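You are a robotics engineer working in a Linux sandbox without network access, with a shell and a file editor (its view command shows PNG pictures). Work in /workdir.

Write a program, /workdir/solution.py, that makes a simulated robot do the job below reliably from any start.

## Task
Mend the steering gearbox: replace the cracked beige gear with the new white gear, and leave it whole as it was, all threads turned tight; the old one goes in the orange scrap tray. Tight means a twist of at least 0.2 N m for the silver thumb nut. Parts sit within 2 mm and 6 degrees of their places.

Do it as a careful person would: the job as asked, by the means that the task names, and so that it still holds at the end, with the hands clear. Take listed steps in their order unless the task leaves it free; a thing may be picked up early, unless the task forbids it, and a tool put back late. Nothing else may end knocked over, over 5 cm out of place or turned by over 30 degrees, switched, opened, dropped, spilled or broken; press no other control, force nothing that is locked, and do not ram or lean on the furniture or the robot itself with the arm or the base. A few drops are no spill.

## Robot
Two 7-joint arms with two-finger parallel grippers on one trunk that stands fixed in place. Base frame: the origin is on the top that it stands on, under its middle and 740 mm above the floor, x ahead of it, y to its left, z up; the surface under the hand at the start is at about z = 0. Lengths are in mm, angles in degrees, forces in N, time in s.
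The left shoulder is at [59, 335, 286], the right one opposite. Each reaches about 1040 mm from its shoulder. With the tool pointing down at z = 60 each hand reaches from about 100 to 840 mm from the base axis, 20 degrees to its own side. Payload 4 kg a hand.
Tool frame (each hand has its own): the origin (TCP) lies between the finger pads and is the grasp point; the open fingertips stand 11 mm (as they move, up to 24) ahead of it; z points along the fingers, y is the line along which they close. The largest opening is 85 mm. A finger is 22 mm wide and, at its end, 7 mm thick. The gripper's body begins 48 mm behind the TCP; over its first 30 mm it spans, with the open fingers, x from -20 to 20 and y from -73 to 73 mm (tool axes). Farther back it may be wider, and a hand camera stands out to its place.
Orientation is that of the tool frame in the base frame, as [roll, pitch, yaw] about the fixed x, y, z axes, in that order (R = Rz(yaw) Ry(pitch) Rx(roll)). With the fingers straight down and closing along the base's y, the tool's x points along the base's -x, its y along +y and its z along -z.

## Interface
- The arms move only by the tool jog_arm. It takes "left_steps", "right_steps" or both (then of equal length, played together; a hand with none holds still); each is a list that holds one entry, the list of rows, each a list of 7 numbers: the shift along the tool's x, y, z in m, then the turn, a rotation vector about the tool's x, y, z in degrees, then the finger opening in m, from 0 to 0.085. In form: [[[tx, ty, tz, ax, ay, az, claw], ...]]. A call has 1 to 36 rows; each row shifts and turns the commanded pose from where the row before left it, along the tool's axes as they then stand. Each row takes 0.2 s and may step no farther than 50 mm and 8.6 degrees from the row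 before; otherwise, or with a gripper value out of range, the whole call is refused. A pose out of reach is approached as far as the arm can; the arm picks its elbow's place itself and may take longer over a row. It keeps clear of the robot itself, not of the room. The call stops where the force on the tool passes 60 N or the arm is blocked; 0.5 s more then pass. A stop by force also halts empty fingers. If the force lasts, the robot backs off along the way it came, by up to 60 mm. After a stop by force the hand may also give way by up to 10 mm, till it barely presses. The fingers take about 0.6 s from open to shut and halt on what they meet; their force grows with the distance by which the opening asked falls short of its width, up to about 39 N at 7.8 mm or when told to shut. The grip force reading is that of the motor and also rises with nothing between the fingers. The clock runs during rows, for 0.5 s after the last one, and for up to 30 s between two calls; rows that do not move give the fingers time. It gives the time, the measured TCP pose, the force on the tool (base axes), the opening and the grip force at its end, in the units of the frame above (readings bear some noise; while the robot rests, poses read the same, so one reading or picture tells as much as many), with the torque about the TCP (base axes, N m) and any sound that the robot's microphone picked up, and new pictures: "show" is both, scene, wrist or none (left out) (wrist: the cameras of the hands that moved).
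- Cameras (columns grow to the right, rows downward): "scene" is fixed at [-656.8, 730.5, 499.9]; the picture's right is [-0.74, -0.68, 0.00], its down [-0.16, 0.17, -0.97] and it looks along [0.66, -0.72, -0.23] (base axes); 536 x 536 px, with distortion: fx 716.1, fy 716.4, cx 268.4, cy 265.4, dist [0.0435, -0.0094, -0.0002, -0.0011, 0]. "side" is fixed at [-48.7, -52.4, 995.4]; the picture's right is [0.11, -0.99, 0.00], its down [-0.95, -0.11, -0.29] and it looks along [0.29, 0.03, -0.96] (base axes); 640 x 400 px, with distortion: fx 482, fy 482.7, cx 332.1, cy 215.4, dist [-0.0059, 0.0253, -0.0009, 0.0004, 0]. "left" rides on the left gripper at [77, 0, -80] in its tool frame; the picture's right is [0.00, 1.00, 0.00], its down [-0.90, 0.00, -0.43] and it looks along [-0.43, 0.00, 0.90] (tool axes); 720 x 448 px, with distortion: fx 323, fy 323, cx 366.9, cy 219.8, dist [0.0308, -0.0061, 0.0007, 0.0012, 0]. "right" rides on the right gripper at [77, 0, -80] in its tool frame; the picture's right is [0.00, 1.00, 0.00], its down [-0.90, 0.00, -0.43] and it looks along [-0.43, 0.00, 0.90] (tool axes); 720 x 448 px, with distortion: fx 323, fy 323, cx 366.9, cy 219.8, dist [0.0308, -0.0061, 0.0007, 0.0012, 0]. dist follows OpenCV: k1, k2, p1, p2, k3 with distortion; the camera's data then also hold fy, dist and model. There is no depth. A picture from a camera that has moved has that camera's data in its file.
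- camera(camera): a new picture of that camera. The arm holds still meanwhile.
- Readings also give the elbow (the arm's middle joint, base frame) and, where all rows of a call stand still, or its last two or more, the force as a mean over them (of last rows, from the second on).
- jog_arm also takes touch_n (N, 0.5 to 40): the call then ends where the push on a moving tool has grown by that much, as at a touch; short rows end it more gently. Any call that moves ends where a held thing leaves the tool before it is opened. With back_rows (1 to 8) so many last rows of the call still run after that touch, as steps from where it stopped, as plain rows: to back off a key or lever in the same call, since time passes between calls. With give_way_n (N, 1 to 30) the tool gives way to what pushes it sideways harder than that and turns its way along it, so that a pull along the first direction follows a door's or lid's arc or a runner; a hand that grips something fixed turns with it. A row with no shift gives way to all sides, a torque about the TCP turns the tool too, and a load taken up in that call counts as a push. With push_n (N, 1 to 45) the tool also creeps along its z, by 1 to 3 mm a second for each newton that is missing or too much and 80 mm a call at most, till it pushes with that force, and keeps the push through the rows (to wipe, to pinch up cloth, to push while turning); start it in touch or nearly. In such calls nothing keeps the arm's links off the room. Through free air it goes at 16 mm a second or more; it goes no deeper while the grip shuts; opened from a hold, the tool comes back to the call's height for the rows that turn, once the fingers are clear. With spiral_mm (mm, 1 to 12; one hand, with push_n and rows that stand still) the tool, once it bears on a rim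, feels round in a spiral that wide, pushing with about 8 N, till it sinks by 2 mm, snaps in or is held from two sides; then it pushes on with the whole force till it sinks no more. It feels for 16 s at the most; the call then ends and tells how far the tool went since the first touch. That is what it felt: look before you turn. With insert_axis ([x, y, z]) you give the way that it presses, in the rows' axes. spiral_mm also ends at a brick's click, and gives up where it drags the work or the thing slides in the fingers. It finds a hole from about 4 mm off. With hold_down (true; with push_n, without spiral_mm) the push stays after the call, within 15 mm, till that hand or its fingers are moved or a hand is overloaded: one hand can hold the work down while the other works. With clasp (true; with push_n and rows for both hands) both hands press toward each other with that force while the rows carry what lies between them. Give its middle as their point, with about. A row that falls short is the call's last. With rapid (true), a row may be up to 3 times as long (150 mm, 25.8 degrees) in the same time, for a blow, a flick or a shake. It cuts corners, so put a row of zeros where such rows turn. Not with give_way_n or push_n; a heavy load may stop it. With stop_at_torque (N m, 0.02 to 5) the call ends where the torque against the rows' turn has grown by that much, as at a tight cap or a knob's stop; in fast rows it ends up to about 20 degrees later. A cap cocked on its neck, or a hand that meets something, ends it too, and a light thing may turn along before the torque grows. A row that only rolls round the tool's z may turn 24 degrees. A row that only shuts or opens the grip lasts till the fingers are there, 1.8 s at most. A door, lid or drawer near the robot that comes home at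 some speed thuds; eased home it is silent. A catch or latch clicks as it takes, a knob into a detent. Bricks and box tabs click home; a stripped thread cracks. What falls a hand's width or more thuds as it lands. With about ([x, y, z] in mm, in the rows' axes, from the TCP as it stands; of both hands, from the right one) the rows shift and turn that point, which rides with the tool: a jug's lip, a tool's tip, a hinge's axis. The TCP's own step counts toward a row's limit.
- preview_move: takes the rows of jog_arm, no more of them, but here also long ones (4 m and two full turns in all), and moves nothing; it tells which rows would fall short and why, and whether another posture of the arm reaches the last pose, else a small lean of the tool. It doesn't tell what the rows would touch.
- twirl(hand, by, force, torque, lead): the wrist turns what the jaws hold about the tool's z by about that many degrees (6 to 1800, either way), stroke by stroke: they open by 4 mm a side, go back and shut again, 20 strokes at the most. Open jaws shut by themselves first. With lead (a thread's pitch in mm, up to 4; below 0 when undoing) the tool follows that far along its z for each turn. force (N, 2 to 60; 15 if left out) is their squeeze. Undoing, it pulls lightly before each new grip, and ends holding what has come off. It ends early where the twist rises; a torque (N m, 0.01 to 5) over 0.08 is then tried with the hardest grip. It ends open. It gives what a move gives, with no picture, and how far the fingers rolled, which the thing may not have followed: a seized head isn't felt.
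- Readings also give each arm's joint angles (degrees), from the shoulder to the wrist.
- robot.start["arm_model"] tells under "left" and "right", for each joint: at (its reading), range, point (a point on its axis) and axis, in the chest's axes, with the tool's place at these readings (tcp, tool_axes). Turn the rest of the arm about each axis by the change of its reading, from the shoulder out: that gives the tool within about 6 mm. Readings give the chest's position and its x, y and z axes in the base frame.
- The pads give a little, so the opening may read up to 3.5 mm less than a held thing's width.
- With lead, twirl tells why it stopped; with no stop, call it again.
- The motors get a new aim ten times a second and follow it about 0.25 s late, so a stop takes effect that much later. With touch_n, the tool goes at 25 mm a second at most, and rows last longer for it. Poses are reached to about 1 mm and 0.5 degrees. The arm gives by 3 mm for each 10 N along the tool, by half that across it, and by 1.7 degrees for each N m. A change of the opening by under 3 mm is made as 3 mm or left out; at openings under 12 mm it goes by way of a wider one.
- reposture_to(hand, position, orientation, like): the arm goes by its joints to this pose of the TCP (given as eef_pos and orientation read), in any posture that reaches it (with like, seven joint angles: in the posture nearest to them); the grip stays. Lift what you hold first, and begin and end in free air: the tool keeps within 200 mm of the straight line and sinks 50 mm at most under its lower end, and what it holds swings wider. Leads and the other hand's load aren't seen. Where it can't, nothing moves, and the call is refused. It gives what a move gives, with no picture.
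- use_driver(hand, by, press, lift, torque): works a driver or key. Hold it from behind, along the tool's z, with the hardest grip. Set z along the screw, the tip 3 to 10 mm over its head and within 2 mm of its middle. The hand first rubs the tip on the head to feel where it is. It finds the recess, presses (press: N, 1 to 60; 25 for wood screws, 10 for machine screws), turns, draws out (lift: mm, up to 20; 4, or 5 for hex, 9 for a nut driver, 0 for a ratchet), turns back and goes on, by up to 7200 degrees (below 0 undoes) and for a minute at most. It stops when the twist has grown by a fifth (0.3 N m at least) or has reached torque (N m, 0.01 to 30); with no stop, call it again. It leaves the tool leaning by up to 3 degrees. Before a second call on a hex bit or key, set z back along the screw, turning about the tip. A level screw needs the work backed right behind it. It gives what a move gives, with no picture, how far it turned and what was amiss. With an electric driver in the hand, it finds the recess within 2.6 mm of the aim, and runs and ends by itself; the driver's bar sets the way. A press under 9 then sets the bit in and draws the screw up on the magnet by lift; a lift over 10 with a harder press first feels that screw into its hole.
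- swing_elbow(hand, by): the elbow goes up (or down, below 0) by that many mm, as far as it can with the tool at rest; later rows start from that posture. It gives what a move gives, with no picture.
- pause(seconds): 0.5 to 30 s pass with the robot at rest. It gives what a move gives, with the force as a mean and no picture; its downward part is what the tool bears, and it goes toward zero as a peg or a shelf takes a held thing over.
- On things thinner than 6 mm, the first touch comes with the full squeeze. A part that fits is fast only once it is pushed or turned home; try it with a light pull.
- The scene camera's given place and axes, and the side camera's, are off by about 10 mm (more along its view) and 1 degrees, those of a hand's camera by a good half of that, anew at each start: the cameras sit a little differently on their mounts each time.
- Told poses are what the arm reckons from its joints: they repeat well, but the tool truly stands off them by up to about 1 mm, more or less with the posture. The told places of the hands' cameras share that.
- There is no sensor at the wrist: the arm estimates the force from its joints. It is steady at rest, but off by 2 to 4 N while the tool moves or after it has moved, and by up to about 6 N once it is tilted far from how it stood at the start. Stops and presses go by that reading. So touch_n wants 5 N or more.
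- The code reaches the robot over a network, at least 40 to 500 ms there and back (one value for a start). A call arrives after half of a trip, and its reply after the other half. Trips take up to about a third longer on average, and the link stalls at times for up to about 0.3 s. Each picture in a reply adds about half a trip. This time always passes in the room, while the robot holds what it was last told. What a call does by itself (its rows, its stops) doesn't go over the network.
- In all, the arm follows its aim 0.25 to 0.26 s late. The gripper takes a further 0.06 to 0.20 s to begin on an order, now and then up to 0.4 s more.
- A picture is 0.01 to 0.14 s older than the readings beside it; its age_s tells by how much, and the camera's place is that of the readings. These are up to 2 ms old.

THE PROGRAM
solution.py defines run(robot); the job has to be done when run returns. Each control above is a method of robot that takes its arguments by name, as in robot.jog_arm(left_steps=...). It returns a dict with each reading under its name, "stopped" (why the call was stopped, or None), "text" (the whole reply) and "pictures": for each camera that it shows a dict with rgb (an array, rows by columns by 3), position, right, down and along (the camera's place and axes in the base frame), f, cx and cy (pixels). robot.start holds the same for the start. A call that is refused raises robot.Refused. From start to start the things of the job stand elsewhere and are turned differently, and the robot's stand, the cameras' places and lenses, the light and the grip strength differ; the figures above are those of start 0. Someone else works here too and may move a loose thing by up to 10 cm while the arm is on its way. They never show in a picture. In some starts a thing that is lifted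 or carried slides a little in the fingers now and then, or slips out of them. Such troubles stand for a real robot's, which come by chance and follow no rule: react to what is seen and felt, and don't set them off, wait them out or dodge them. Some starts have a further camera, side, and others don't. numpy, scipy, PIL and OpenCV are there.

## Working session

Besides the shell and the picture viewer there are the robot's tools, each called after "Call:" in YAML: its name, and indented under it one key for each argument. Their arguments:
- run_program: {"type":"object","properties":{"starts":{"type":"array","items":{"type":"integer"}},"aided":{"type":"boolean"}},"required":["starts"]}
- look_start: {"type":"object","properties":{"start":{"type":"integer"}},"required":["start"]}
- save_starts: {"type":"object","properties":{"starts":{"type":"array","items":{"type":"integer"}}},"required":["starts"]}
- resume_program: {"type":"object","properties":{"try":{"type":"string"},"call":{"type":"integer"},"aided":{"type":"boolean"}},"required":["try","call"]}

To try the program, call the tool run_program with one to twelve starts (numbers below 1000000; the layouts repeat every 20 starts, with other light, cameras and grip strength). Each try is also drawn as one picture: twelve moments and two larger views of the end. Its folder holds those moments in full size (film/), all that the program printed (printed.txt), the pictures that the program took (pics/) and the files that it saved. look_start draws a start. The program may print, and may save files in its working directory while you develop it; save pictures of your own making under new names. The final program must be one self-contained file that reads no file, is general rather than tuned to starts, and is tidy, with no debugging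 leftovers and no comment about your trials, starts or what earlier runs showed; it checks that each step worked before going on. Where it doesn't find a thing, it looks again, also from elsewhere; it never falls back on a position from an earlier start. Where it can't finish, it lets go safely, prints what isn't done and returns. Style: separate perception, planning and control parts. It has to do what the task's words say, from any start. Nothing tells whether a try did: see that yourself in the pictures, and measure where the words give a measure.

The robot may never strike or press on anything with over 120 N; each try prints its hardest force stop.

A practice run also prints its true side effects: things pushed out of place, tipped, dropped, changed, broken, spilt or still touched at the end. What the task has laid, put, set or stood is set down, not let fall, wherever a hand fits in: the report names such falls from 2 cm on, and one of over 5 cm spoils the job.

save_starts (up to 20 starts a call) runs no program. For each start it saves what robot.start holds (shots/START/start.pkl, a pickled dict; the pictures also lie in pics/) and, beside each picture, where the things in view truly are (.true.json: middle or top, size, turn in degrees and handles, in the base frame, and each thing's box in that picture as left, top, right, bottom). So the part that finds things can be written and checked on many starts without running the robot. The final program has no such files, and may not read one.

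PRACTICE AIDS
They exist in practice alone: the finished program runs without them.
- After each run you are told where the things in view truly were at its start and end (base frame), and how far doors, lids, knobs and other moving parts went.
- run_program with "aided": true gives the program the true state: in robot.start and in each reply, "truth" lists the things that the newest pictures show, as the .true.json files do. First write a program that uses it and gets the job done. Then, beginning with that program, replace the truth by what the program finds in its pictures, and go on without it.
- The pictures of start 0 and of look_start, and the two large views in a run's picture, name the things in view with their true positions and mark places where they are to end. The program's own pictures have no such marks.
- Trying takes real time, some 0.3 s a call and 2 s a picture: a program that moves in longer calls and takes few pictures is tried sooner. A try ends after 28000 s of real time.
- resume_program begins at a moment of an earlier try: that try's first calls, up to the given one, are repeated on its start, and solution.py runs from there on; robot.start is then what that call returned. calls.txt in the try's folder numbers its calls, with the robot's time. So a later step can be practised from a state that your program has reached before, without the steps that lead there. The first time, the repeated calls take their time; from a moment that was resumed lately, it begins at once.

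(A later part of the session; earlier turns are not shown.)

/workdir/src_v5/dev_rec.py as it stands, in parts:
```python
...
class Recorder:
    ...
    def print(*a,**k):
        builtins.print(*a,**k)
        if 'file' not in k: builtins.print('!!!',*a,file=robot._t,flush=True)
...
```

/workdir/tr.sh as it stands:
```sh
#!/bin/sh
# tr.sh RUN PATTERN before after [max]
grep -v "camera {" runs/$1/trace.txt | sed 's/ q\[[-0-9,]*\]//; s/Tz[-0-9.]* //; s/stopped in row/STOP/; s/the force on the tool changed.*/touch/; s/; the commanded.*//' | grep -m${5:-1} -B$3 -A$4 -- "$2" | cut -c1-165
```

```bash
cd /workdir && cp -r src src_v6 && ./tr.sh 020_start102 "stops 2 mm short" 42 30
```

```text
#386 783 l n1  p[299.3,147.4,122.3] o[-0.1,0.0,-89.0] F[1.1,11.1,-3.9] w15.6  
#387 784 l n1  p[299.3,147.4,123.1] o[-0.1,0.0,-89.0] F[0.7,10.2,-3.4] w15.6  
#388 785 l n3 {'touch_n': 7.0} p[299.4,147.4,123.1] o[0.0,0.2,-88.9] F[0.1,1.1,0.6] w15.6 STOP 3 (left hand): touch
    slide red gear 4.615384615384615 5.7
#389 786 l n2  p[299.2,147.2,125.8] o[0.0,0.4,-88.9] F[0.8,3.0,-2.0] w15.6  
#390 788 l n2  p[299.1,147.6,125.9] o[0.1,-0.2,-98.1] F[0.9,3.8,0.7] w15.6  
#391 788 l n1  p[299.1,147.4,125.9] o[0.1,0.1,-98.2] F[1.7,4.7,-1.6] w15.6  
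#392 789 l n1  p[299.1,147.4,125.9] o[0.0,0.1,-98.2] F[1.6,4.7,-1.5] w15.6  
#393 790 l n1  p[299.1,147.4,126.0] o[0.0,0.1,-98.2] F[1.7,4.8,-1.3] w15.6  
#394 791 l n1  p[299.3,147.4,126.0] o[-0.1,0.1,-98.5] F[0.1,5.5,-1.9] w15.6  
#395 792 l n4 {'touch_n': 7.0} p[299.3,147.2,122.0] o[0.0,0.3,-98.4] F[-0.8,2.7,2.5] w15.6 STOP 4 (left hand): touch
    slide red gear -4.615384615384615 4.6
#396 794 l n2  p[299.2,147.5,123.8] o[0.1,-0.2,-98.3] F[2.8,6.1,-2.3] w15.6  
#397 794 l n1  p[299.5,147.4,124.8] o[-0.3,-0.1,-93.6] F[2.4,8.4,-2.8] w15.6  
#398 795 l n1  p[299.4,147.4,124.9] o[-0.2,-0.1,-93.6] F[2.3,8.5,-2.3] w15.6  
#399 796 l n1  p[299.2,147.3,125.1] o[0.2,0.2,-94.1] F[2.9,8.8,-2.2] w15.6  
#400 797 l n1  p[299.3,147.2,125.2] o[0.0,0.3,-93.9] F[3.0,9.9,-2.5] w15.6  
#401 798 l n1  p[299.3,147.3,125.2] o[0.1,0.2,-93.3] F[1.7,11.5,-1.2] w15.6  
#402 799 l n3 {'touch_n': 7.0} p[299.3,147.5,120.9] o[0.1,0.1,-93.3] F[-1.4,1.4,3.5] w15.6 STOP 3 (left hand): touch
    slide red gear 0 3.5
#403 800 l n2  p[299.1,147.0,123.0] o[0.0,0.3,-93.7] F[0.8,2.0,-2.1] w15.6  
#404 801 l n1  p[299.3,147.3,123.6] o[0.1,-0.1,-89.0] F[-0.7,3.5,-1.6] w15.6  
#405 802 l n1  p[299.3,147.3,123.6] o[0.1,-0.1,-89.0] F[-0.8,3.8,-1.8] w15.6  
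#406 803 l n1  p[299.3,147.3,123.7] o[0.0,-0.1,-89.0] F[-0.9,4.0,-1.6] w15.6  
#407 804 l n1  p[299.3,147.2,123.8] o[0.0,0.1,-88.9] F[-0.8,5.6,-1.7] w15.6  
#408 805 l n1  p[299.3,147.1,123.8] o[0.0,0.1,-88.9] F[-0.6,5.7,-1.6] w15.6  
#409 806 l n3 {'touch_n': 7.0} p[299.3,147.3,119.5] o[0.1,0.3,-89.0] F[1.7,5.2,2.2] w15.6 STOP 3 (left hand): touch
    slide red gear 4.615384615384615 2.1
#410 808 l n2  p[299.4,147.6,122.0] o[-0.4,-0.2,-89.1] F[0.7,5.3,-0.8] w15.6  
#411 808 l n2  p[299.4,147.4,122.6] o[-0.2,0.0,-98.1] F[1.5,6.2,2.6] w15.6  
#412 809 l n1  p[299.5,147.4,122.6] o[-0.3,0.0,-98.1] F[1.6,6.3,2.2] w15.6  
#413 810 l n1  p[299.3,147.3,122.6] o[0.1,0.0,-98.2] F[0.8,6.8,3.3] w15.6  
#414 811 l n1  p[299.3,147.3,122.5] o[0.1,0.2,-98.2] F[1.5,8.7,3.3] w15.6  
#415 812 l n1  p[299.3,147.2,122.5] o[0.1,0.2,-98.2] F[1.5,8.6,3.5] w15.6  
#416 813 l n3 {'touch_n': 7.0} p[299.1,147.3,119.6] o[0.1,0.3,-98.2] F[-0.1,0.9,3.1] w15.6 STOP 3 (left hand): touch
    slide red gear -4.615384615384615 2.2
#417 815 l n2  p[299.1,147.4,122.6] o[0.1,-0.1,-98.1] F[0.6,1.8,-1.0] w15.6  
#418 816 l n1  p[299.1,147.1,122.6] o[0.1,0.2,-93.7] F[0.1,3.9,0.4] w15.6  
#419 816 l n1  p[299.1,147.1,122.6] o[0.1,0.2,-93.7] F[0.2,3.8,0.3] w15.6  
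#420 817 l n1  p[299.3,147.2,122.6] o[-0.4,-0.1,-93.7] F[-0.2,4.4,1.0] w15.6  
#421 818 l n1  p[299.1,147.1,122.4] o[0.2,0.2,-93.7] F[-1.7,3.5,-0.1] w15.6  
#422 819 l n1  p[299.1,147.2,122.4] o[0.1,0.2,-93.7] F[-1.5,3.2,-0.1] w15.6  
!!! Trying to fit the red gear: the red gear stops 2 mm short of its seat
#423 820 l n3  p[299.0,146.2,173.1] o[-0.1,-0.1,-93.7] F[-0.2,-1.3,0.0] w15.6  
    park red gear [ 260.  -160.    41.4  -75.     0.     0. ]
#424 822 l n1  p[299.4,145.4,207.1] o[-0.1,-0.3,-93.8] F[1.6,1.7,0.4] w15.6  
#425 824 l n10  p[260.5,-160.4,206.4] o[-0.1,-0.2,-75.0] F[0.8,0.9,-0.1] w15.6  
#426 826 l n3  p[260.8,-159.3,116.5] o[0.0,0.1,-75.1] F[-1.2,1.3,0.1] w15.6  
#427 827 l n4  p[259.4,-160.4,53.6] o[0.0,0.1,-75.1] F[-0.5,2.0,2.0] w15.6  
#428 829 l n6 {'touch_n': 7.0} p[260.5,-159.8,44.1] o[0.0,0.1,-75.1] F[1.1,1.1,2.6] w15.6 STOP 5 (left hand): touch
#429 830 l n1  p[260.5,-159.9,44.0] o[0.0,0.1,-75.0] F[1.1,0.5,2.2] w29.6  
#430 832 l n4  p[259.6,-159.7,119.8] o[0.0,0.1,-75.0] F[0.1,-1.0,-0.8] w29.6  
#432 833 l n1  p[260.8,-159.5,116.0] o[-0.1,-0.3,-75.6] F[1.1,-0.4,0.4] w29.6  
    pick red gear [ 260.4 -159.5   41.   -75.8    0.     0. ] 0.0 0 [-0.4 -0.3  0.   0.   0.   0. ]
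#434 834 l n2  p[259.2,-159.6,61.4] o[0.0,0.1,-75.5] F[0.1,-0.3,2.9] w29.6  
#435 835 l n1  p[260.6,-160.0,61.0] o[0.0,0.0,-76.0] F[-0.7,0.2,2.6] w29.6  
#436 836 l n1  p[260.4,-159.9,61.9] o[0.0,0.0,-76.0] F[-0.7,-1.8,1.4] w29.6  
#437 838 l n6 {'touch_n': 7.0} p[259.7,-159.6,40.0] o[0.0,0.1,-75.5] F[0.6,0.3,2.9] w29.6  
#438 839 l n1  p[259.6,-160.7,41.4] o[0.0,0.1,-75.5] F[0.0,0.3,1.9] w29.6  
#439 840 l n1  p[259.7,-159.6,41.3] o[0.0,0.1,-76.0] F[-0.6,0.0,0.5] w29.6  
#440 841 l n1  p[259.7,-159.7,41.4] o[0.0,0.1,-76.0] F[-0.5,-0.1,1.1] w15.6  
#441 843 l n7  p[259.7,-159.0,81.0] o[0.0,0.1,-76.0] F[-0.4,-0.2,-1.6] w15.6  
#442 844 l n1  p[259.6,-159.8,115.7] o[0.1,-0.3,-76.0] F[-0.3,-0.7,0.1] w15.6  
    in hand red gear 0.49 [-0.6   0.52] 0.0
#444 846 l n2  p[259.6,-159.1,160.9] o[0.1,-0.2,-76.0] F[-1.0,0.4,-0.6] w15.6  
#445 848 l n10  p[297.3,146.5,177.6] o[-0.2,0.0,-94.0] F[1.2,0.9,1.2] w15.6  
    in hand red gear 0.55 [-0.8   0.95] 0.0
#447 850 l n1  p[298.8,146.6,143.4] o[0.4,0.1,-94.0] F[0.2,-0.3,1.0] w15.6  
#448 852 l n8 {'touch_n': 7.0} p[299.2,147.7,116.8] o[-0.1,0.0,-93.9] F[-0.6,3.8,3.6] w15.6 STOP 8 (left hand): touch
    slide red gear 0 -0.6
#449 853 l n1  p[299.4,146.1,116.8] o[-0.1,0.0,-93.9] F[-1.6,0.9,1.7] w29.6  
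#450 854 l n3  p[298.5,146.2,161.6] o[0.0,-0.1,-93.9] F[-0.8,-1.0,-1.8] w29.6  
    seated red gear Place(foot=array([298.65509288, 146.27116525,  76.        ]), yaw=np.float64(-23.788027568658663), tumbled=None)
```

```bash
cd /workdir && ./tr.sh 020_start103 "stops 2 mm short" 36 4; grep -h "slide " runs/020_*/trace.txt | awk '{k=$2; if($2=="nut")k="nut"; print k, $(NF-1), $NF}' | awk '{a[$1]=a[$1]" "$2":"$3} END{for(k in a)print k, a[k]}'
```

```text
#495 916 r n1  p[150.5,149.3,141.1] o[0.2,-0.3,89.5] F[-1.1,-1.9,-2.5] w28.0  
#496 917 r n1  p[149.7,148.7,141.7] o[-0.2,0.0,89.5] F[-0.1,-1.3,-1.5] w28.0  
#497 918 r n1  p[150.4,149.5,141.4] o[-0.1,0.0,90.0] F[0.0,-0.9,-1.0] w28.0  
#498 921 r n8 {'touch_n': 7.0} p[150.7,149.0,119.0] o[-0.1,-0.1,90.0] F[0.0,-2.2,3.9] w28.0 STOP 8 (right hand): touch
    slide bridge 0 2.6
#499 922 r n2  p[150.6,148.8,121.7] o[0.2,0.4,89.5] F[0.8,-0.9,-3.3] w28.0  
#500 923 r n1  p[149.7,149.2,122.4] o[-0.1,0.0,90.1] F[0.3,-2.3,-2.4] w28.0  
#501 924 r n1  p[150.2,148.9,121.8] o[0.3,-0.4,90.4] F[-0.4,-0.1,-1.1] w28.0  
#502 925 r n3 {'touch_n': 7.0} p[150.3,149.5,119.2] o[-0.1,-0.1,90.4] F[-1.2,-1.5,1.0] w28.0 STOP 3 (right hand): touch
    slide bridge 0.6 2.8
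#503 926 r n2  p[150.4,148.8,121.9] o[-0.1,0.0,90.3] F[0.1,-0.6,-2.4] w28.0  
#504 927 r n1  p[150.3,149.2,122.5] o[0.2,0.4,89.5] F[2.2,-1.2,-2.1] w28.0  
#505 928 r n1  p[150.3,148.9,122.4] o[0.1,-0.3,89.4] F[2.2,1.6,-0.9] w28.0  
#506 930 r n3 {'touch_n': 7.0} p[150.2,148.9,119.0] o[0.0,-0.4,89.5] F[1.3,-0.8,-1.5] w28.0 STOP 3 (right hand): touch
    slide bridge -0.6 2.6
#507 931 r n2  p[150.3,149.0,121.9] o[0.1,0.3,89.2] F[1.9,1.2,-1.9] w28.0  
#508 932 r n1  p[150.0,148.9,121.9] o[-0.1,0.3,90.0] F[1.1,0.8,-1.7] w28.0  
#509 933 r n1  p[150.2,148.8,121.7] o[0.2,-0.1,90.4] F[0.1,1.5,-1.4] w28.0  
#510 934 r n1  p[150.2,149.0,122.2] o[0.2,-0.1,90.5] F[-0.2,0.8,-1.2] w28.0  
#511 935 r n1  p[150.0,149.1,122.2] o[-0.2,0.0,90.9] F[-0.6,-0.9,2.0] w28.0  
#512 936 r n3 {'touch_n': 7.0} p[150.2,149.2,119.1] o[-0.1,0.0,91.1] F[-0.8,-1.0,1.0] w28.0 STOP 3 (right hand): touch
    slide bridge 1.2 2.7
#513 937 r n2  p[150.3,149.3,121.3] o[0.1,0.2,91.2] F[0.2,0.3,-3.4] w28.0  
#514 938 r n1  p[150.2,148.6,122.4] o[-0.1,0.1,89.9] F[1.3,0.4,-2.5] w28.0  
#515 939 r n1  p[150.5,149.1,122.0] o[-0.2,0.2,89.4] F[1.5,-1.4,-2.7] w28.0  
#516 940 r n1  p[150.6,149.0,122.5] o[0.0,-0.1,89.1] F[2.4,-0.5,-1.6] w28.0  
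#517 941 r n1  p[150.5,149.1,122.4] o[-0.2,-0.1,89.0] F[2.7,-0.6,-2.1] w28.0  
#518 942 r n1  p[150.6,149.1,122.4] o[0.2,0.0,88.8] F[2.6,-1.1,-1.7] w28.0  
#519 944 r n3 {'touch_n': 7.0} p[150.9,149.4,118.9] o[0.0,0.1,89.6] F[-0.8,-1.2,-0.6] w28.0 STOP 3 (right hand): touch
    slide bridge -1.2 2.5
#520 945 r n2  p[150.5,149.1,120.9] o[0.0,0.0,88.9] F[1.7,0.4,-5.5] w28.0  
#521 946 r n1  p[150.0,148.9,122.8] o[-0.2,-0.1,89.2] F[3.6,-1.2,-2.7] w28.0  
#522 946 r n1  p[149.8,149.3,122.5] o[0.1,0.3,89.4] F[2.2,-1.3,-1.1] w28.0  
#523 948 r n1  p[149.7,149.1,121.8] o[0.2,-0.3,89.4] F[1.4,-0.2,-1.9] w28.0  
#524 948 r n1  p[149.6,149.1,121.3] o[-0.2,0.1,89.4] F[1.2,-0.7,-3.2] w28.0  
#525 949 r n1  p[149.6,149.1,121.8] o[-0.2,0.0,89.4] F[1.1,-0.8,-3.4] w28.0  
!!! Trying to fit the bridge: the bridge stops 2 mm short of its seat
#526 951 r n3  p[150.1,149.4,172.9] o[-0.2,0.0,89.4] F[-1.6,-1.7,-3.9] w28.0  
    park bridge [ 330.4 -249.6   24.4   45.     0.     0. ]
#527 954 r n14  p[331.5,-250.5,98.2] o[0.0,0.0,45.1] F[1.3,0.3,-3.4] w28.0  
#528 956 r n4  p[330.4,-249.4,35.6] o[-0.1,0.0,45.2] F[0.6,-0.8,-0.5] w28.0  
nut  0:-0.1 0:-1.2 0:-2.4 0:-0.5 0:0.0 0:-0.5 0:-0.4 0:3.9 0:-1.6 0:-1.8 0:-0.3 0:-0.1 0:-0.7 0:-0.2 0:-0.3 0:4.3 0:0.1 0:-0.3 0:-0.5 0:-0.6 0:-0.2 0:-0.3 0:-0.1 0:4.6 0:-0.2 0:-0.2 0:-0.1 0:-0.3 0:-0.6 0:5.0 0:-0.5 0:-0.4 0:4.1 0:-0.4 0:-0.3 0:-0.1
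new  0:38.8 0:0.1 0:-0.3 0:-0.2 0:0.3 0:-0.2 0:0.1 0:0.0 0:38.9 0:-0.2 0:0.0 0:-0.3
red  0:19.1 0:0.1 0:22.0 4.615384615384615:5.7 -4.615384615384615:4.6 0:3.5 4.615384615384615:2.1 -4.615384615384615:2.2 0:-0.6 0:0.2 0:-0.2 0:0.2 0:-0.2 0:0.2 0:0.4 0:-0.4 0:-0.3 0:0.3
bridge  0:0.2 0:0.1 0:-0.4 0:2.6 0.6:2.8 -0.6:2.6 1.2:2.7 -1.2:2.5 0:-0.2 0:-0.1 0:0.0 0:0.0 0:-0.1 0:0.1 0:0.1 0:-0.1 0:0.0
blue  0:0.0 0:0.1 0:28.9 0:-0.1 0:-0.1 0:0.0 0:-0.2 0:0.0 0:-0.1 0:-0.1 0:0.0 0:-0.1
```

View /workdir/runs/020_start102/film.png

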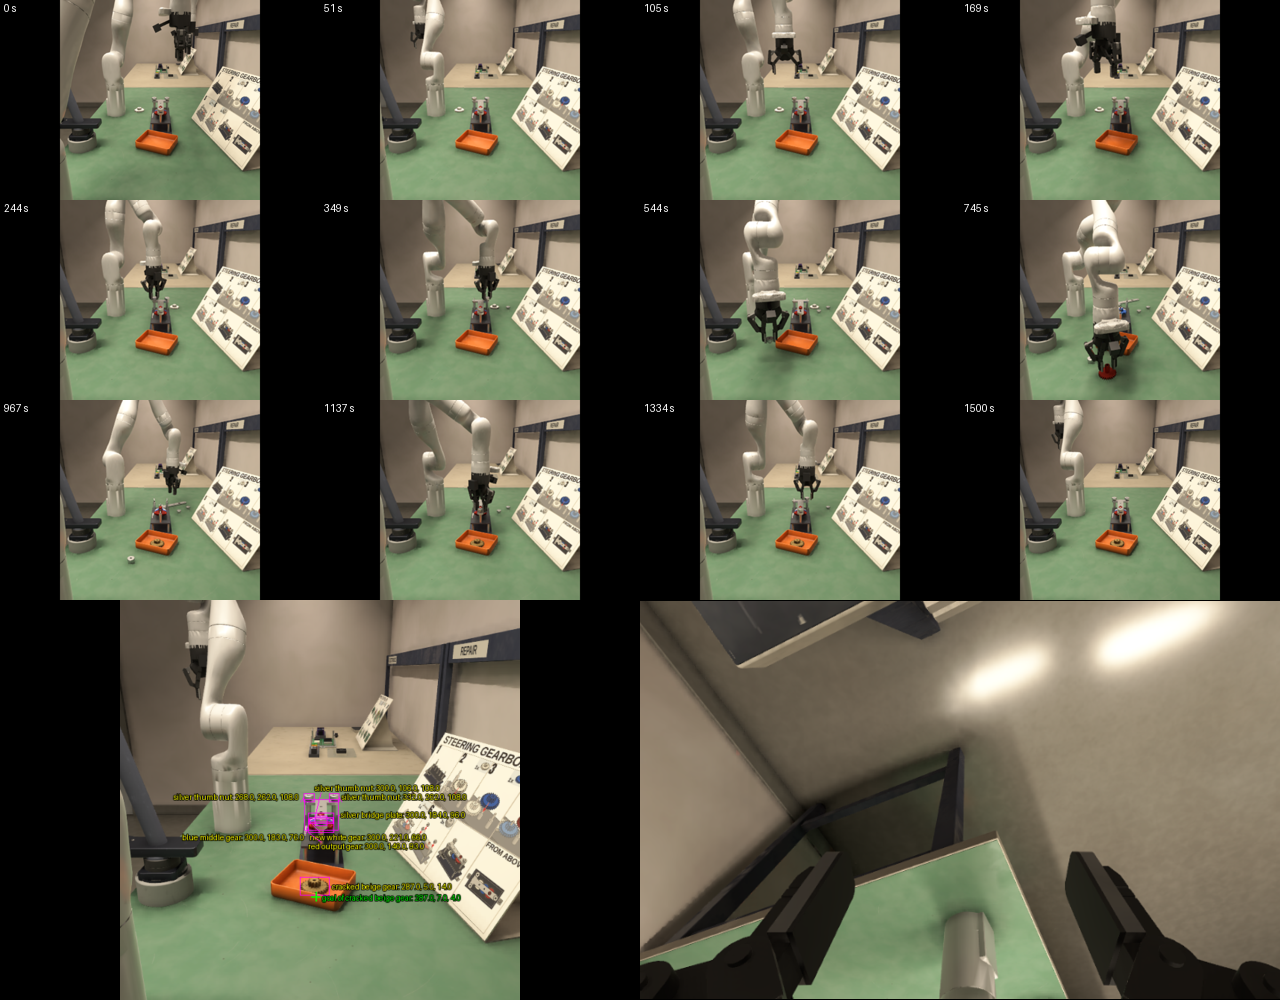

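```bash
cd /workdir && grep -v "camera {" runs/020_start102/trace.txt | sed 's/ q\[[-0-9,]*\]//' | awk '/^#366 /,/^#388 /' | cut -c1-230; echo; ./tr.sh 020_start103 "slide bridge 0 2.6" 22 0; grep -h -A2 -B1 "slide .* 0 [1-9][0-9]\.\|slide nut . 0 [3-9]" runs/020_*/trace.txt | sed 's/ q\[[-0-9,]*\]//' | cut -c1-150 | grep -v "^--" | head -50
```

```text
#366 744 l n6 {'touch_n': 7.0} p[259.9,-158.6,40.3] o[-0.1,-0.2,-72.1] F[-0.9,0.6,3.6] Tz0.27 w30.4  
#367 745 l n1  p[260.3,-158.6,41.3] o[0.1,0.2,-72.1] F[0.9,0.6,1.7] Tz-0.1 w30.4  
#368 746 l n1  p[260.6,-158.6,41.4] o[0.1,0.2,-72.1] F[-0.1,0.8,2.3] Tz0.06 w15.6  
#369 748 l n7  p[260.6,-158.4,81.9] o[0.1,0.2,-72.1] F[-0.2,1.3,-0.4] Tz0.03 w15.6  
#370 749 l n1  p[259.7,-158.5,115.5] o[-0.1,-0.3,-72.1] F[0.5,-0.4,0.2] Tz0.16 w15.6  
    in hand red gear 0.44 [-0.48  0.09] 0.0
#372 750 l n2  p[259.8,-158.5,160.5] o[-0.1,-0.3,-72.1] F[-0.4,-0.4,0.3] Tz0.02 w15.6  
#373 753 l n10  p[298.5,146.2,178.4] o[0.3,0.2,-93.4] F[0.4,-0.8,-0.1] Tz-0.21 w15.6  
    in hand red gear 0.55 [ 2.38 -0.01] 0.0
#375 754 l n1  p[298.7,146.0,143.1] o[0.0,-0.2,-94.0] F[1.4,2.1,2.4] Tz0.08 w15.6  
#376 755 l n1  p[299.0,146.1,143.1] o[-0.1,-0.2,-94.0] F[1.1,1.3,2.7] Tz0.07 w15.6  
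#377 756 l n1  p[298.3,146.3,143.8] o[-0.1,0.3,-93.5] F[0.9,0.5,1.1] Tz-0.03 w15.6  
#378 757 l n1  p[298.3,146.3,143.4] o[-0.1,-0.2,-93.5] F[0.8,-0.8,0.6] Tz-0.07 w15.6  
#379 758 l n1  p[298.4,146.3,143.5] o[-0.1,-0.2,-93.4] F[0.9,-0.8,0.4] Tz-0.06 w15.6  
#380 759 l n8 {'touch_n': 7.0} p[299.0,146.7,139.4] o[-0.1,-0.1,-93.4] F[1.3,1.5,-0.3] Tz0.22 w15.6 stopped in row 3 (left hand): the force on the tool changed by as much as was asked; the commanded pose now li 
    slide red gear 0 22.0
#381 779 l n2 {'push_n': 8,'spiral_mm': 3} p[299.3,146.8,119.8] o[-0.3,0.6,-93.8] F[0.7,11.3,8.1] Tz0.08 w15.6  
    spiral 2.4
#382 780 l n1  p[299.0,147.0,119.8] o[0.2,0.2,-93.5] F[2.9,9.1,-0.9] Tz0.03 w15.6  
#383 780 l n1  p[299.2,147.1,120.1] o[-0.1,-0.1,-89.0] F[2.0,7.7,-1.0] Tz0.17 w15.6  
#384 781 l n1  p[299.1,147.3,121.5] o[-0.1,0.0,-89.0] F[1.5,10.7,-3.3] Tz0.08 w15.6  
#385 782 l n1  p[299.3,147.4,122.1] o[-0.1,0.0,-89.0] F[1.2,10.9,-4.4] Tz0.08 w15.6  
#386 783 l n1  p[299.3,147.4,122.3] o[-0.1,0.0,-89.0] F[1.1,11.1,-3.9] Tz0.07 w15.6  
#387 784 l n1  p[299.3,147.4,123.1] o[-0.1,0.0,-89.0] F[0.7,10.2,-3.4] Tz0.07 w15.6  
#388 785 l n3 {'touch_n': 7.0} p[299.4,147.4,123.1] o[0.0,0.2,-88.9] F[0.1,1.1,0.6] Tz0.01 w15.6 stopped in row 3 (left hand): the force on the tool changed by as much as was asked; the commanded pose now li 

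#477 894 r n3  p[150.6,96.5,161.6] o[0.0,-0.1,83.5] F[0.4,-0.9,-1.0] w29.5  
    seated red gear Place(foot=array([150.02229687,  95.34459963,  76.        ]), yaw=np.float64(53.65449911554521), tumbled=None)
#479 896 r n1  p[150.6,96.5,161.1] o[0.0,0.0,83.5] F[0.4,-1.0,-1.0] w43.5  
#480 899 r n10  p[282.1,-165.5,146.1] o[0.2,-0.3,74.6] F[-2.1,0.3,-2.2] w43.5  
#481 900 r n2  p[282.4,-165.8,100.1] o[-0.1,0.6,74.7] F[-2.0,-0.1,-0.8] w43.5  
    pick bridge [ 283.1 -165.    24.8   74.8    0.     0. ] 0.0 6 [ 0.4 -0.4  0.   0.   0.   0. ]
#483 902 r n2  p[283.3,-165.4,34.7] o[0.1,0.1,74.7] F[0.5,-1.2,-0.6] w43.5  
#484 903 r n3 {'touch_n': 7.0} p[284.0,-165.2,25.4] o[0.0,0.1,74.7] F[0.4,-1.6,0.9] w43.5  
#485 904 r n1  p[283.9,-165.3,25.3] o[-0.1,0.0,74.7] F[0.2,-1.9,1.0] w43.5  
#486 905 r n1  p[283.8,-165.4,24.3] o[-0.1,0.0,74.7] F[-0.7,-1.0,-0.3] w43.5  
#487 907 r n1  p[283.3,-165.7,24.4] o[-0.1,0.0,74.7] F[0.0,-1.6,-0.1] w28.0  
#488 909 r n7  p[282.6,-166.1,65.1] o[-0.1,0.0,74.7] F[0.8,-0.5,-1.9] w28.0  
#489 910 r n1  p[283.3,-165.6,99.9] o[0.4,-0.1,75.3] F[-0.3,-1.1,-3.8] w28.0  
    in hand bridge 0.71 [-0.3  -0.17] 0.0
#491 913 r n10  p[150.5,150.1,161.1] o[-0.2,0.2,89.5] F[1.3,-0.1,-2.3] w28.0  
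    in hand bridge 0.4 [0.81 0.41] -0.15
#493 915 r n1  p[150.5,148.5,141.0] o[-0.1,0.0,90.0] F[0.4,-2.1,-2.5] w28.0  
#494 916 r n1  p[149.8,148.9,141.7] o[-0.1,0.0,90.0] F[-0.6,-2.0,-2.6] w28.0  
#495 916 r n1  p[150.5,149.3,141.1] o[0.2,-0.3,89.5] F[-1.1,-1.9,-2.5] w28.0  
#496 917 r n1  p[149.7,148.7,141.7] o[-0.2,0.0,89.5] F[-0.1,-1.3,-1.5] w28.0  
#497 918 r n1  p[150.4,149.5,141.4] o[-0.1,0.0,90.0] F[0.0,-0.9,-1.0] w28.0  
#498 921 r n8 {'touch_n': 7.0} p[150.7,149.0,119.0] o[-0.1,-0.1,90.0] F[0.0,-2.2,3.9] w28.0 STOP 8 (right hand): touch
    slide bridge 0 2.6
#320 690 r n13 {'touch_n': 7.0} p[200.0,20.4,128.9] o[0.1,0.0,86.8] F[-2.0,-0.5,-0.4] Tz-0.02 w25.5 stopped in row 4 (right hand): the force on the to
    slide new gear 0 38.8
#321 696 r n2 {'push_n': 8,'spiral_mm': 3} p[200.5,17.8,88.1] o[0.3,-0.6,86.8] F[-1.7,-1.6,-0.1] Tz-0.03 w25.5 stopped in row 2 (right hand): it sank 
    spiral -2.0
#373 752 r n8 {'touch_n': 7.0} p[200.7,-54.2,136.3] o[0.2,-0.1,91.9] F[-0.7,-3.3,-2.3] Tz-0.07 w16.0 stopped in row 4 (right hand): the force on the t
    slide red gear 0 19.1
#374 761 r n2 {'push_n': 8,'spiral_mm': 3} p[200.7,-54.7,117.1] o[0.4,-0.8,92.3] F[-3.0,-1.0,-0.3] Tz-0.08 w16.0 stopped in row 2 (right hand): it san
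    spiral -0.1
#355 722 l n11 {'touch_n': 7.0} p[298.8,184.5,128.5] o[0.0,0.0,-92.8] F[1.1,-0.2,0.8] Tz0.06 w25.6 stopped in row 4 (left hand): the force on the tool
    slide blue gear 0 28.9
#356 730 l n2 {'push_n': 8,'spiral_mm': 3} p[299.4,185.1,99.4] o[-0.2,-0.4,-93.3] F[0.2,0.3,0.2] Tz0.18 w25.6 stopped in row 2 (left hand): it sank an
    spiral -0.2
#380 759 l n8 {'touch_n': 7.0} p[299.0,146.7,139.4] o[-0.1,-0.1,-93.4] F[1.3,1.5,-0.3] Tz0.22 w15.6 stopped in row 3 (left hand): the force on the too
    slide red gear 0 22.0
#381 779 l n2 {'push_n': 8,'spiral_mm': 3} p[299.3,146.8,119.8] o[-0.3,0.6,-93.8] F[0.7,11.3,8.1] Tz0.08 w15.6  
    spiral 2.4
#635 1212 l n4 {'touch_n': 7.0} p[331.5,261.3,138.1] o[0.1,0.2,119.9] F[1.6,-0.8,0.5] Tz-0.06 w24.8 stopped in row 4 (left hand): the force on the too
    slide nut 2 0 3.9
#636 1220 l n2 {'push_n': 8,'spiral_mm': 3} p[332.9,260.9,133.5] o[1.0,-1.2,120.1] F[0.5,0.2,1.5] Tz0.13 w24.8 stopped in row 2 (left hand): it sank a
    spiral -0.7
#427 771 l n4 {'touch_n': 7.0} p[300.1,205.3,137.8] o[0.1,0.0,106.2] F[0.6,2.5,-1.4] Tz0.05 w24.8 stopped in row 4 (left hand): the force on the tool 
    slide nut 3 0 4.3
#428 778 l n2 {'push_n': 8,'spiral_mm': 3} p[299.8,206.4,132.5] o[-0.3,0.0,106.1] F[-0.2,1.9,-1.3] Tz-0.03 w24.8 stopped in row 2 (left hand): it sank
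    spiral -1.0
#554 1212 r n4 {'touch_n': 7.0} p[167.6,61.2,138.0] o[0.1,0.1,-151.2] F[1.4,0.5,-0.5] Tz-0.07 w24.7 stopped in row 4 (right hand): the force on the to
    slide nut 1 0 4.6
#555 1230 r n2 {'push_n': 8,'spiral_mm': 3} p[168.6,62.2,132.0] o[-0.3,-0.8,-152.2] F[1.1,4.0,6.5] Tz0.01 w24.7  
    spiral -1.4
#426 920 r n13 {'touch_n': 7.0} p[148.9,171.3,128.7] o[-0.4,0.1,82.6] F[-2.6,-1.1,-1.6] Tz0.05 w25.5 stopped in row 4 (right hand): the force on the t
    slide new gear 0 38.9
#427 931 r n2 {'push_n': 8,'spiral_mm': 3} p[149.3,170.8,89.9] o[0.6,-1.0,82.8] F[-1.7,1.0,-0.4] Tz0.03 w25.5 stopped in row 2 (right hand): it sank a
    spiral 0.1
#630 1288 r n4 {'touch_n': 7.0} p[167.7,62.4,138.3] o[-0.1,0.2,-151.4] F[-1.6,0.0,2.5] Tz-0.02 w24.3 stopped in row 4 (right hand): the force on the t
    slide nut 1 0 5.0
#631 1295 r n2 {'push_n': 8,'spiral_mm': 3} p[167.7,61.6,132.3] o[-0.5,0.4,-151.6] F[-0.9,-0.3,1.7] Tz0.11 w24.3 stopped in row 2 (right hand): it san
    spiral -1.0
#542 1078 l n4 {'touch_n': 7.0} p[267.3,361.4,137.9] o[-0.4,0.0,143.1] F[1.2,0.7,1.4] Tz0.05 w24.7 stopped in row 4 (left hand): the force on the tool
    slide nut 1 0 4.1
#543 1085 l n2 {'push_n': 8,'spiral_mm': 3} p[268.8,361.3,132.7] o[-0.1,-0.7,142.5] F[-0.1,-0.2,2.1] Tz0.06 w24.5 stopped in row 2 (left hand): it san
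    spiral -1.1
```

```bash
cd /workdir && cat > /tmp/t/inhand.py <<'E'
import glob,re,numpy as np,collections
rows=[]
for f in sorted(glob.glob('runs/01[3-9]_*/trace.txt')+glob.glob('runs/02*/trace.txt')):
    L=open(f).read().split('\n'); prev=None
    for i,l in enumerate(L):
        m=re.match(r'\s+in hand (.*?) ([-\d.]+) \[\s*([-\d.]+)\s+([-\d.]+)\s*\] ([-\d.]+)',l)
        if m:
            cur=(m[1],float(m[2]),np.array([float(m[3]),float(m[4])]),float(m[5]))
            nxt=None
            for k in L[i+1:i+14]:
                if k.startswith('    slide') or k.startswith('!!!') or k.startswith('    park') or k.startswith('    in hand'): nxt=k; break
            if prev and prev[0]==cur[0] and nxt and (nxt.startswith('    slide') or 'slid in' in nxt):
                rows.append((f.split('/')[1],cur[0],prev[1],cur[1],prev[2],cur[2],np.hypot(*(cur[2]-prev[2])),nxt.strip()[-28:]))
            prev=cur
by=collections.defaultdict(list)
for r in rows: by[r[1].split()[0]].append(r)
for k,v in by.items():
    d=np.array([r[6] for r in v]); print(k,len(v),np.percentile(d,[50,75,90,95]).round(2))
    for r in sorted(v,key=lambda r:-r[6])[:9]: print('   ',r[0],r[2],r[3],r[4],r[5],round(r[6],2),r[7])
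E
python3 /tmp/t/inhand.py
```

```text
new 30 [0.49 0.92 1.14 2.11]
    019_start44 0.56 0.5 [-0.66  0.22] [ 1.62 -0.59] 2.42 slide new gear 0 -0.0
    017_start35 0.66 0.6 [1.1 0.1] [-1.19 -0.46] 2.36 slide new gear 0 -1.5
    017_start32 0.64 0.61 [-0.93  0.1 ] [-2.7   0.48] 1.81 gear has slid in the fingers
    020_start111 0.66 0.63 [-0.03  0.4 ] [-0.63 -0.48] 1.07 slide new gear 0 -0.3
    018_start49 0.61 0.71 [-0.63 -0.23] [-0.14  0.68] 1.03 slide new gear 0 -0.3
    020_start108 0.65 0.72 [-0.09 -0.04] [0.77 0.41] 0.97 slide new gear 0 38.9
    017_start34 0.63 0.6 [0.35 0.1 ] [-0.1  -0.74] 0.95 slide new gear 0 0.0
    017_start23 0.5 0.62 [ 0.01 -0.46] [-0.39  0.37] 0.92 slide new gear 0 -0.1
    020_start109 0.66 0.64 [0.05 0.13] [-0.85  0.02] 0.91 slide new gear 0 -0.2
blue 30 [0.59 0.7  0.83 1.73]
    020_start109 0.62 0.49 [-0.44 -0.44] [-4.1  -0.88] 3.69 gear has slid in the fingers
    020_start111 0.54 0.57 [-0.64 -0.6 ] [-2.93 -0.23] 2.32 gear has slid in the fingers
    020_start106 0.53 0.52 [-1.58  0.35] [-0.63  0.01] 1.01 slide blue gear 0 -0.2
    020_start101 0.52 0.51 [-0.12  0.29] [-0.73 -0.24] 0.81 slide blue gear 0 0.1
    018_start49 0.66 0.5 [ 0.44 -0.42] [0.83 0.27] 0.79 slide blue gear 0 0.2
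    019_start44 0.57 0.57 [-0.08  0.23] [0.38 0.81] 0.74 slide blue gear 0 -0.2
    020_start103 0.52 0.59 [0.02 0.28] [-0.66 -0.01] 0.74 slide blue gear 0 -0.1
    019_start40 0.61 0.48 [ 0.25 -0.39] [0.46 0.29] 0.71 slide blue gear 0 0.1
    020_start110 0.59 0.49 [-0.75 -0.07] [-0.11 -0.29] 0.68 slide blue gear 0 0.0
red 30 [0.62 0.89 1.51 2.41]
    017_start35 0.45 0.31 [ 0.84 -0.26] [ 3.72 -0.69] 2.91 gear has slid in the fingers
    020_start102 0.44 0.55 [-0.48  0.09] [ 2.38 -0.01] 2.86 slide red gear 0 22.0
    018_start49 0.48 0.3 [-0.71 -0.12] [ 1.13 -0.35] 1.85 slide red gear 0 0.1
    020_start109 0.45 0.36 [-0.41  0.48] [ 0.22 -0.85] 1.47 slide red gear 0 -0.4
    017_start32 0.58 0.28 [0.22 0.33] [ 0.01 -0.97] 1.32 slide red gear 0 0.1
    020_start107 0.53 0.33 [-0.82  0.22] [0.15 0.35] 0.98 slide red gear 0 0.2
    020_start104 0.48 0.47 [0.25 0.36] [-0.66  0.49] 0.92 slide red gear 0 -0.2
    020_start100 0.43 0.31 [0.68 0.16] [-0.14 -0.19] 0.89 slide red gear 0 19.1
    017_start35 0.49 0.37 [-0.46 -1.14] [ 0.38 -0.9 ] 0.87 slide red gear 0 0.0
bridge 29 [0.32 0.72 0.84 0.86]
    020_start103 0.71 0.4 [-0.3  -0.17] [0.81 0.41] 1.25 slide bridge 0 2.6
    019_start40 0.64 0.67 [ 0.5  -0.39] [ 1.36 -0.33] 0.86 slide bridge 0 2.2
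    020_start111 0.57 0.69 [ 0.55 -0.36] [0.18 0.41] 0.85 slide bridge 0 0.0
    020_start109 0.78 0.71 [-0.53  0.23] [-0.56 -0.6 ] 0.83 slide bridge 0 0.1
    020_start107 0.66 0.61 [-0.61 -0.22] [-0.65  0.59] 0.81 slide bridge 0 -0.1
    020_start103 0.74 0.68 [0.21 0.21] [-0.54 -0.08] 0.8 slide bridge 0 -0.2
    020_start102 0.5 0.49 [-0.42  0.32] [-1.19  0.09] 0.8 slide bridge 0 -0.4
    017_start32 0.65 0.59 [-0.48 -0.57] [ 0.24 -0.55] 0.72 slide bridge 0 -0.0
    017_start41 0.54 0.4 [ 0.39 -0.91] [ 0.37 -0.2 ] 0.71 slide bridge 0 19.1
nut 80 [0.66 0.91 1.19 1.64]
    017_start38 0.5 0.34 [0.5  0.34] [-1.78 -0.1 ] 2.32 slide nut 3 0 -0.9
    020_start109 0.59 0.43 [-1.29  0.19] [0.37 0.18] 1.66 slide nut 2 0 -0.6
    019_start43 0.32 0.55 [0.5  0.04] [-1.14  0.11] 1.64 slide nut 2 0 -0.3
    020_start109 0.49 0.46 [-0.95 -0.11] [-2.59 -0.16] 1.64 ut 1 has slid in the fingers
    019_start43 0.55 0.71 [0.39 0.78] [-0.91 -0.22] 1.64 slide nut 1 0 -0.2
    019_start44 0.64 0.43 [0.87 1.83] [0.21 0.56] 1.43 slide nut 1 0 4.1
    020_start108 0.68 0.38 [0.46 0.47] [-0.25 -0.77] 1.43 slide nut 3 0 -0.2
    020_start105 0.57 0.49 [-0.09 -0.23] [-1.37 -0.21] 1.28 slide nut 2 0 0.1
    017_start23 0.55 0.38 [-0.    0.64] [-1.18  0.63] 1.18 slide nut 3 0 -1.4
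```

```bash
cd /workdir && for s in 100 102 106 109 111 104 108; do echo "== $s"; grep -n "^!!!\|^    \(lying\|closer\|pinch\|park\|pick\)" runs/020_start$s/trace.txt | grep -A7 "left the tool\|shut to" | cut -c1-170; done
```

```text
== 100
230:!!! Trying to take off the bridge: the right hand stopped in row 17 (right hand): the held thing left the tool; the commanded pose is now the measured one
243:    lying bridge [ 268. -409.    0.] 3.26 (array([ 260.4, -380.4,    4. ]), array([0., 0., 1.]))
258:    park red gear [120.  140.5  41.5  90.    0.    0. ]
285:    park blue gear [ 340.  -480.1   33.8   60.     0.     0. ]
331:    pick new gear [186.1 266.   33.5  27.6   0.    0. ] 0.0 20 [0.3 0.3 0.  0.  0.  0. ]
357:    pick blue gear [ 341.  -479.9   33.5   27.2    0.     0. ] 0.0 5 [ 0.1 -0.5  0.   0.   0.   0. ]
390:    pick red gear [120.2 139.3  41.   93.4   0.    0. ] 0.0 0 [-0.2 -0.4  0.   0.   0.   0. ]
420:    pick bridge [ 276.6 -379.    26.5    4.9  -11.     0. ] 0.0 55 [ 0.1  0.1  0.  -0.   0.   0. ]
== 102
520:!!! Trying to fit the bridge: the left hand stopped in row 15 (left hand): the held thing left the tool; the commanded pose is now the measured one
533:    lying bridge [346. 262.   0.] 3.08 (array([371.2, 289.5,   7.2]), array([0.06, 0.05, 1.  ]))
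534:    pinch left [394.6 269.8  27.8 -42.9   0.   -4.1] 28.0 15
542:    park bridge [406.5 475.7  25.3  30.    0.    0. ]
558:    lying bridge [380. 460.   0.] 3.29 (array([380.3, 460.5,   4. ]), array([ 0., -0.,  1.]))
561:    pick bridge [367.3 453.1  24.8  29.8   0.    0. ] 0.0 4 [-0.5  0.7  0.   0.2  0.   0. ]
592:    pick nut 3 [199.6 -98.2  27.5 -90.    0.    0. ] 0.0 1 [ 0.7 -0.1  0.   0.   0.   0. ]
661:    pick nut 2 [399.8 340.5  27.5  10.    0.    0. ] 0.0 2 [ 0.4 -0.6  0.   0.   0.   0. ]
674:!!! Trying to screw nut 2 tight: the fingers shut to 0.0 mm, not 24.6
687:    lying nut 2 [400. 340.   0.] 1.99 (array([383.4, 388.9,   8. ]), array([0., 0., 1.]))
691:    pick nut 2 [383.4 388.9  27.5  27.5   0.    0. ] 0.0 4 [0.1 0.2 0.  0.  0.  0. ]
763:    pick nut 1 [458.1 399.5  27.5  30.    0.    0. ] 0.0 3 [ 0.6 -0.3  0.   0.   0.   0. ]
829:!!! The gearbox is mended.
== 106
230:!!! Trying to take off the bridge: the right hand stopped in row 8 (right hand): the held thing left the tool; the commanded pose is now the measured one
243:    lying bridge [300. -80.   0.] 3.41 (array([323.1, -78.2,   4. ]), array([0., 0., 1.]))
257:    park red gear [ 320.1 -479.9   41.1   60.     0.     0. ]
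284:    park blue gear [300.1 299.9  33.9 120.    0.    0. ]
307:    park cracked gear [ 319.9 -220.1   33.5   30.     0.     0. ]
320:    pick cracked gear [ 319.2 -219.6   33.5   28.1    0.     0. ] 0.0 19 [-1.   0.8  0.   1.4  0.   0. ]
347:    pick new gear [245.2 120.1  33.5 -13.6   0.    0. ] 0.0 34 [ 0.5 -0.6  0.   0.   0.   0. ]
377:    pick blue gear [299.9 300.   33.5 104.5   0.    0. ] 0.0 6 [ 0.   0.5  0.  -0.   0.   0. ]
--
547:!!! Trying to screw nut 2 tight: the fingers shut to 0.0 mm, not 24.6
565:    lying nut 2 [261. 221.   0.] 2.02 (array([234.9, 174.2,   8. ]), array([0., 0., 1.]))
571:    pick nut 2 [234.9 174.2  27.5 -28.9   0.    0. ] 0.0 52 [ 0.1 -0.   0.   0.   0.   0. ]
638:    pick nut 1 [220.  280.5  27.5 100.    0.    0. ] 0.0 4 [ 0.2 -0.2  0.   0.   0.   0. ]
702:!!! The gearbox is mended.
== 109
263:!!! Trying to take off the bridge: the right hand stopped in row 10 (right hand): the held thing left the tool; the commanded pose is now the measured one
276:    lying bridge [ 376. -238.    0.] 3.37 (array([ 397.1, -237.9,    4. ]), array([0., 0., 1.]))
293:    park red gear [ 320.  -540.    40.9  -30.     0.     0. ]
317:    park blue gear [ 360.  -160.    33.4   75.     0.     0. ]
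357:    pick new gear [119.7 180.1  33.5  26.1   0.    0. ] 0.0 20 [-0.3  0.1  0.   0.1  0.   0. ]
387:    pick blue gear [ 359.7 -160.    33.5   74.9    0.     0. ] 0.0 2 [-0.1  0.1  0.   0.   0.   0. ]
403:!!! Trying to fit the blue gear: the blue gear has slid in the fingers
404:    park blue gear [140.1 180.1  33.2  45.    0.    0. ]
== 111
285:!!! Trying to take off the blue gear: the right hand stopped in row 15 (right hand): the held thing left the tool; the commanded pose is now the measured one
298:    lying blue gear [ 372. -307.    0.] 1.83 (array([ 342. , -272.9,   14.7]), array([ 0.05, -0.15,  0.99]))
299:    pinch right [ 342.2 -274.7   26.    11.8    0.     9.2] 55.7 12
312:    park blue gear [ 300.2 -499.5   22.1  -45.     0.     0. ]
331:    lying blue gear [ 299. -499.    0.] 1.88 (array([ 299.5, -498.5,   10. ]), array([ 0., -0.,  1.]))
363:    pick new gear [ -2.5 232.2  33.5 197.2   0.    0. ] 0.0 47 [-0.6 -0.3  0.   0.   0.   0. ]
392:    pick blue gear [ 299.5 -498.5   33.5   54.1    0.     0. ] 0.0 5 [ 0.5 -0.   0.  -7.2  0.   0. ]
395:    pick blue gear [ 299.9 -498.5   33.5   46.8    0.     0. ] 0.0 4 [-0.1  0.2  0.   0.   0.   0. ]
--
463:!!! Trying to fit the red gear: the right hand stopped in row 3 (right hand): the held thing left the tool; the commanded pose is now the measured one
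477:    lying red gear [259. 180.   0.] 2.02 (array([259.1, 182.2,  17. ]), array([0., 0., 1.]))
481:    pick red gear [259.1 182.2  41.   77.5   0.    0. ] 0.0 4 [ 0.6 -0.6  0.   0.   0.   0. ]
508:    pick bridge [ 327.6 -246.4   24.8   60.     0.     0. ] 0.0 6 [-0.  0.  0.  0.  0.  0.]
533:    pick nut 3 [ 419.9 -259.5   27.5   70.     0.     0. ] 0.0 3 [-0.1 -0.7  0.   0.   0.   0. ]
614:    pick nut 2 [259.3 260.   27.5 150.    0.    0. ] 0.0 4 [0.4 0.2 0.  0.  0.  0. ]
680:    pick nut 1 [199.5 240.6  27.5  80.    0.    0. ] 0.0 4 [ 0.1 -0.1  0.   0.   0.   0. ]
751:!!! The gearbox is mended.
== 104
510:!!! Trying to screw nut 2 tight: the fingers shut to 0.0 mm, not 24.6
523:    lying nut 2 [ 519. -560.    0.] 1.85 (array([ 431.1, -591.4,    8. ]), array([ 0., -0.,  1.]))
534:    closer 1.87 (array([ 430.9, -590.9,    8. ]), array([0., 0., 1.]))
538:    pick nut 2 [ 430.9 -590.9   27.5   69.8    0.     0. ] 0.0 4 [ 0.  -0.3  0.   0.   0.   0. ]
613:    pick nut 1 [ 439.3 -540.2   27.5   -0.     0.     0. ] 0.0 5 [0.4 0.  0.  0.  0.  0. ]
680:!!! The gearbox is mended.
== 108
470:!!! Trying to fit the blue gear: the fingers shut to 0.0 mm, not 25.7
484:    lying blue gear [ 301. -100.    0.] 1.8 (array([333. , -40.1,  10. ]), array([ 0., -0.,  1.]))
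488:    pick blue gear [333.  -40.1  33.5 161.7   0.    0. ] 0.0 22 [-0.4 -0.6  0.   2.5  0.   0. ]
514:    pick red gear [219.9 320.   41.   82.3   0.    0. ] 0.0 3 [-0.1 -0.1  0.   0.   0.   0. ]
539:    pick bridge [ 320.4 -245.1   24.8   90.     0.     0. ] 0.0 8 [-0.3  0.3  0.   0.1  0.   0. ]
570:    pick nut 3 [260.8 -18.9  27.5  60.    0.    0. ] 0.0 1 [-0.   0.3  0.   0.   0.   0. ]
642:    pick nut 2 [262.1 160.9  27.5  20.    0.    0. ] 0.0 8 [-0.1  0.1  0.   0.   0.   0. ]
738:    pick nut 1 [280.5 260.4  27.5  60.    0.    0. ] 0.0 1 [0.2 0.1 0.  0.  0.  0. ]
```

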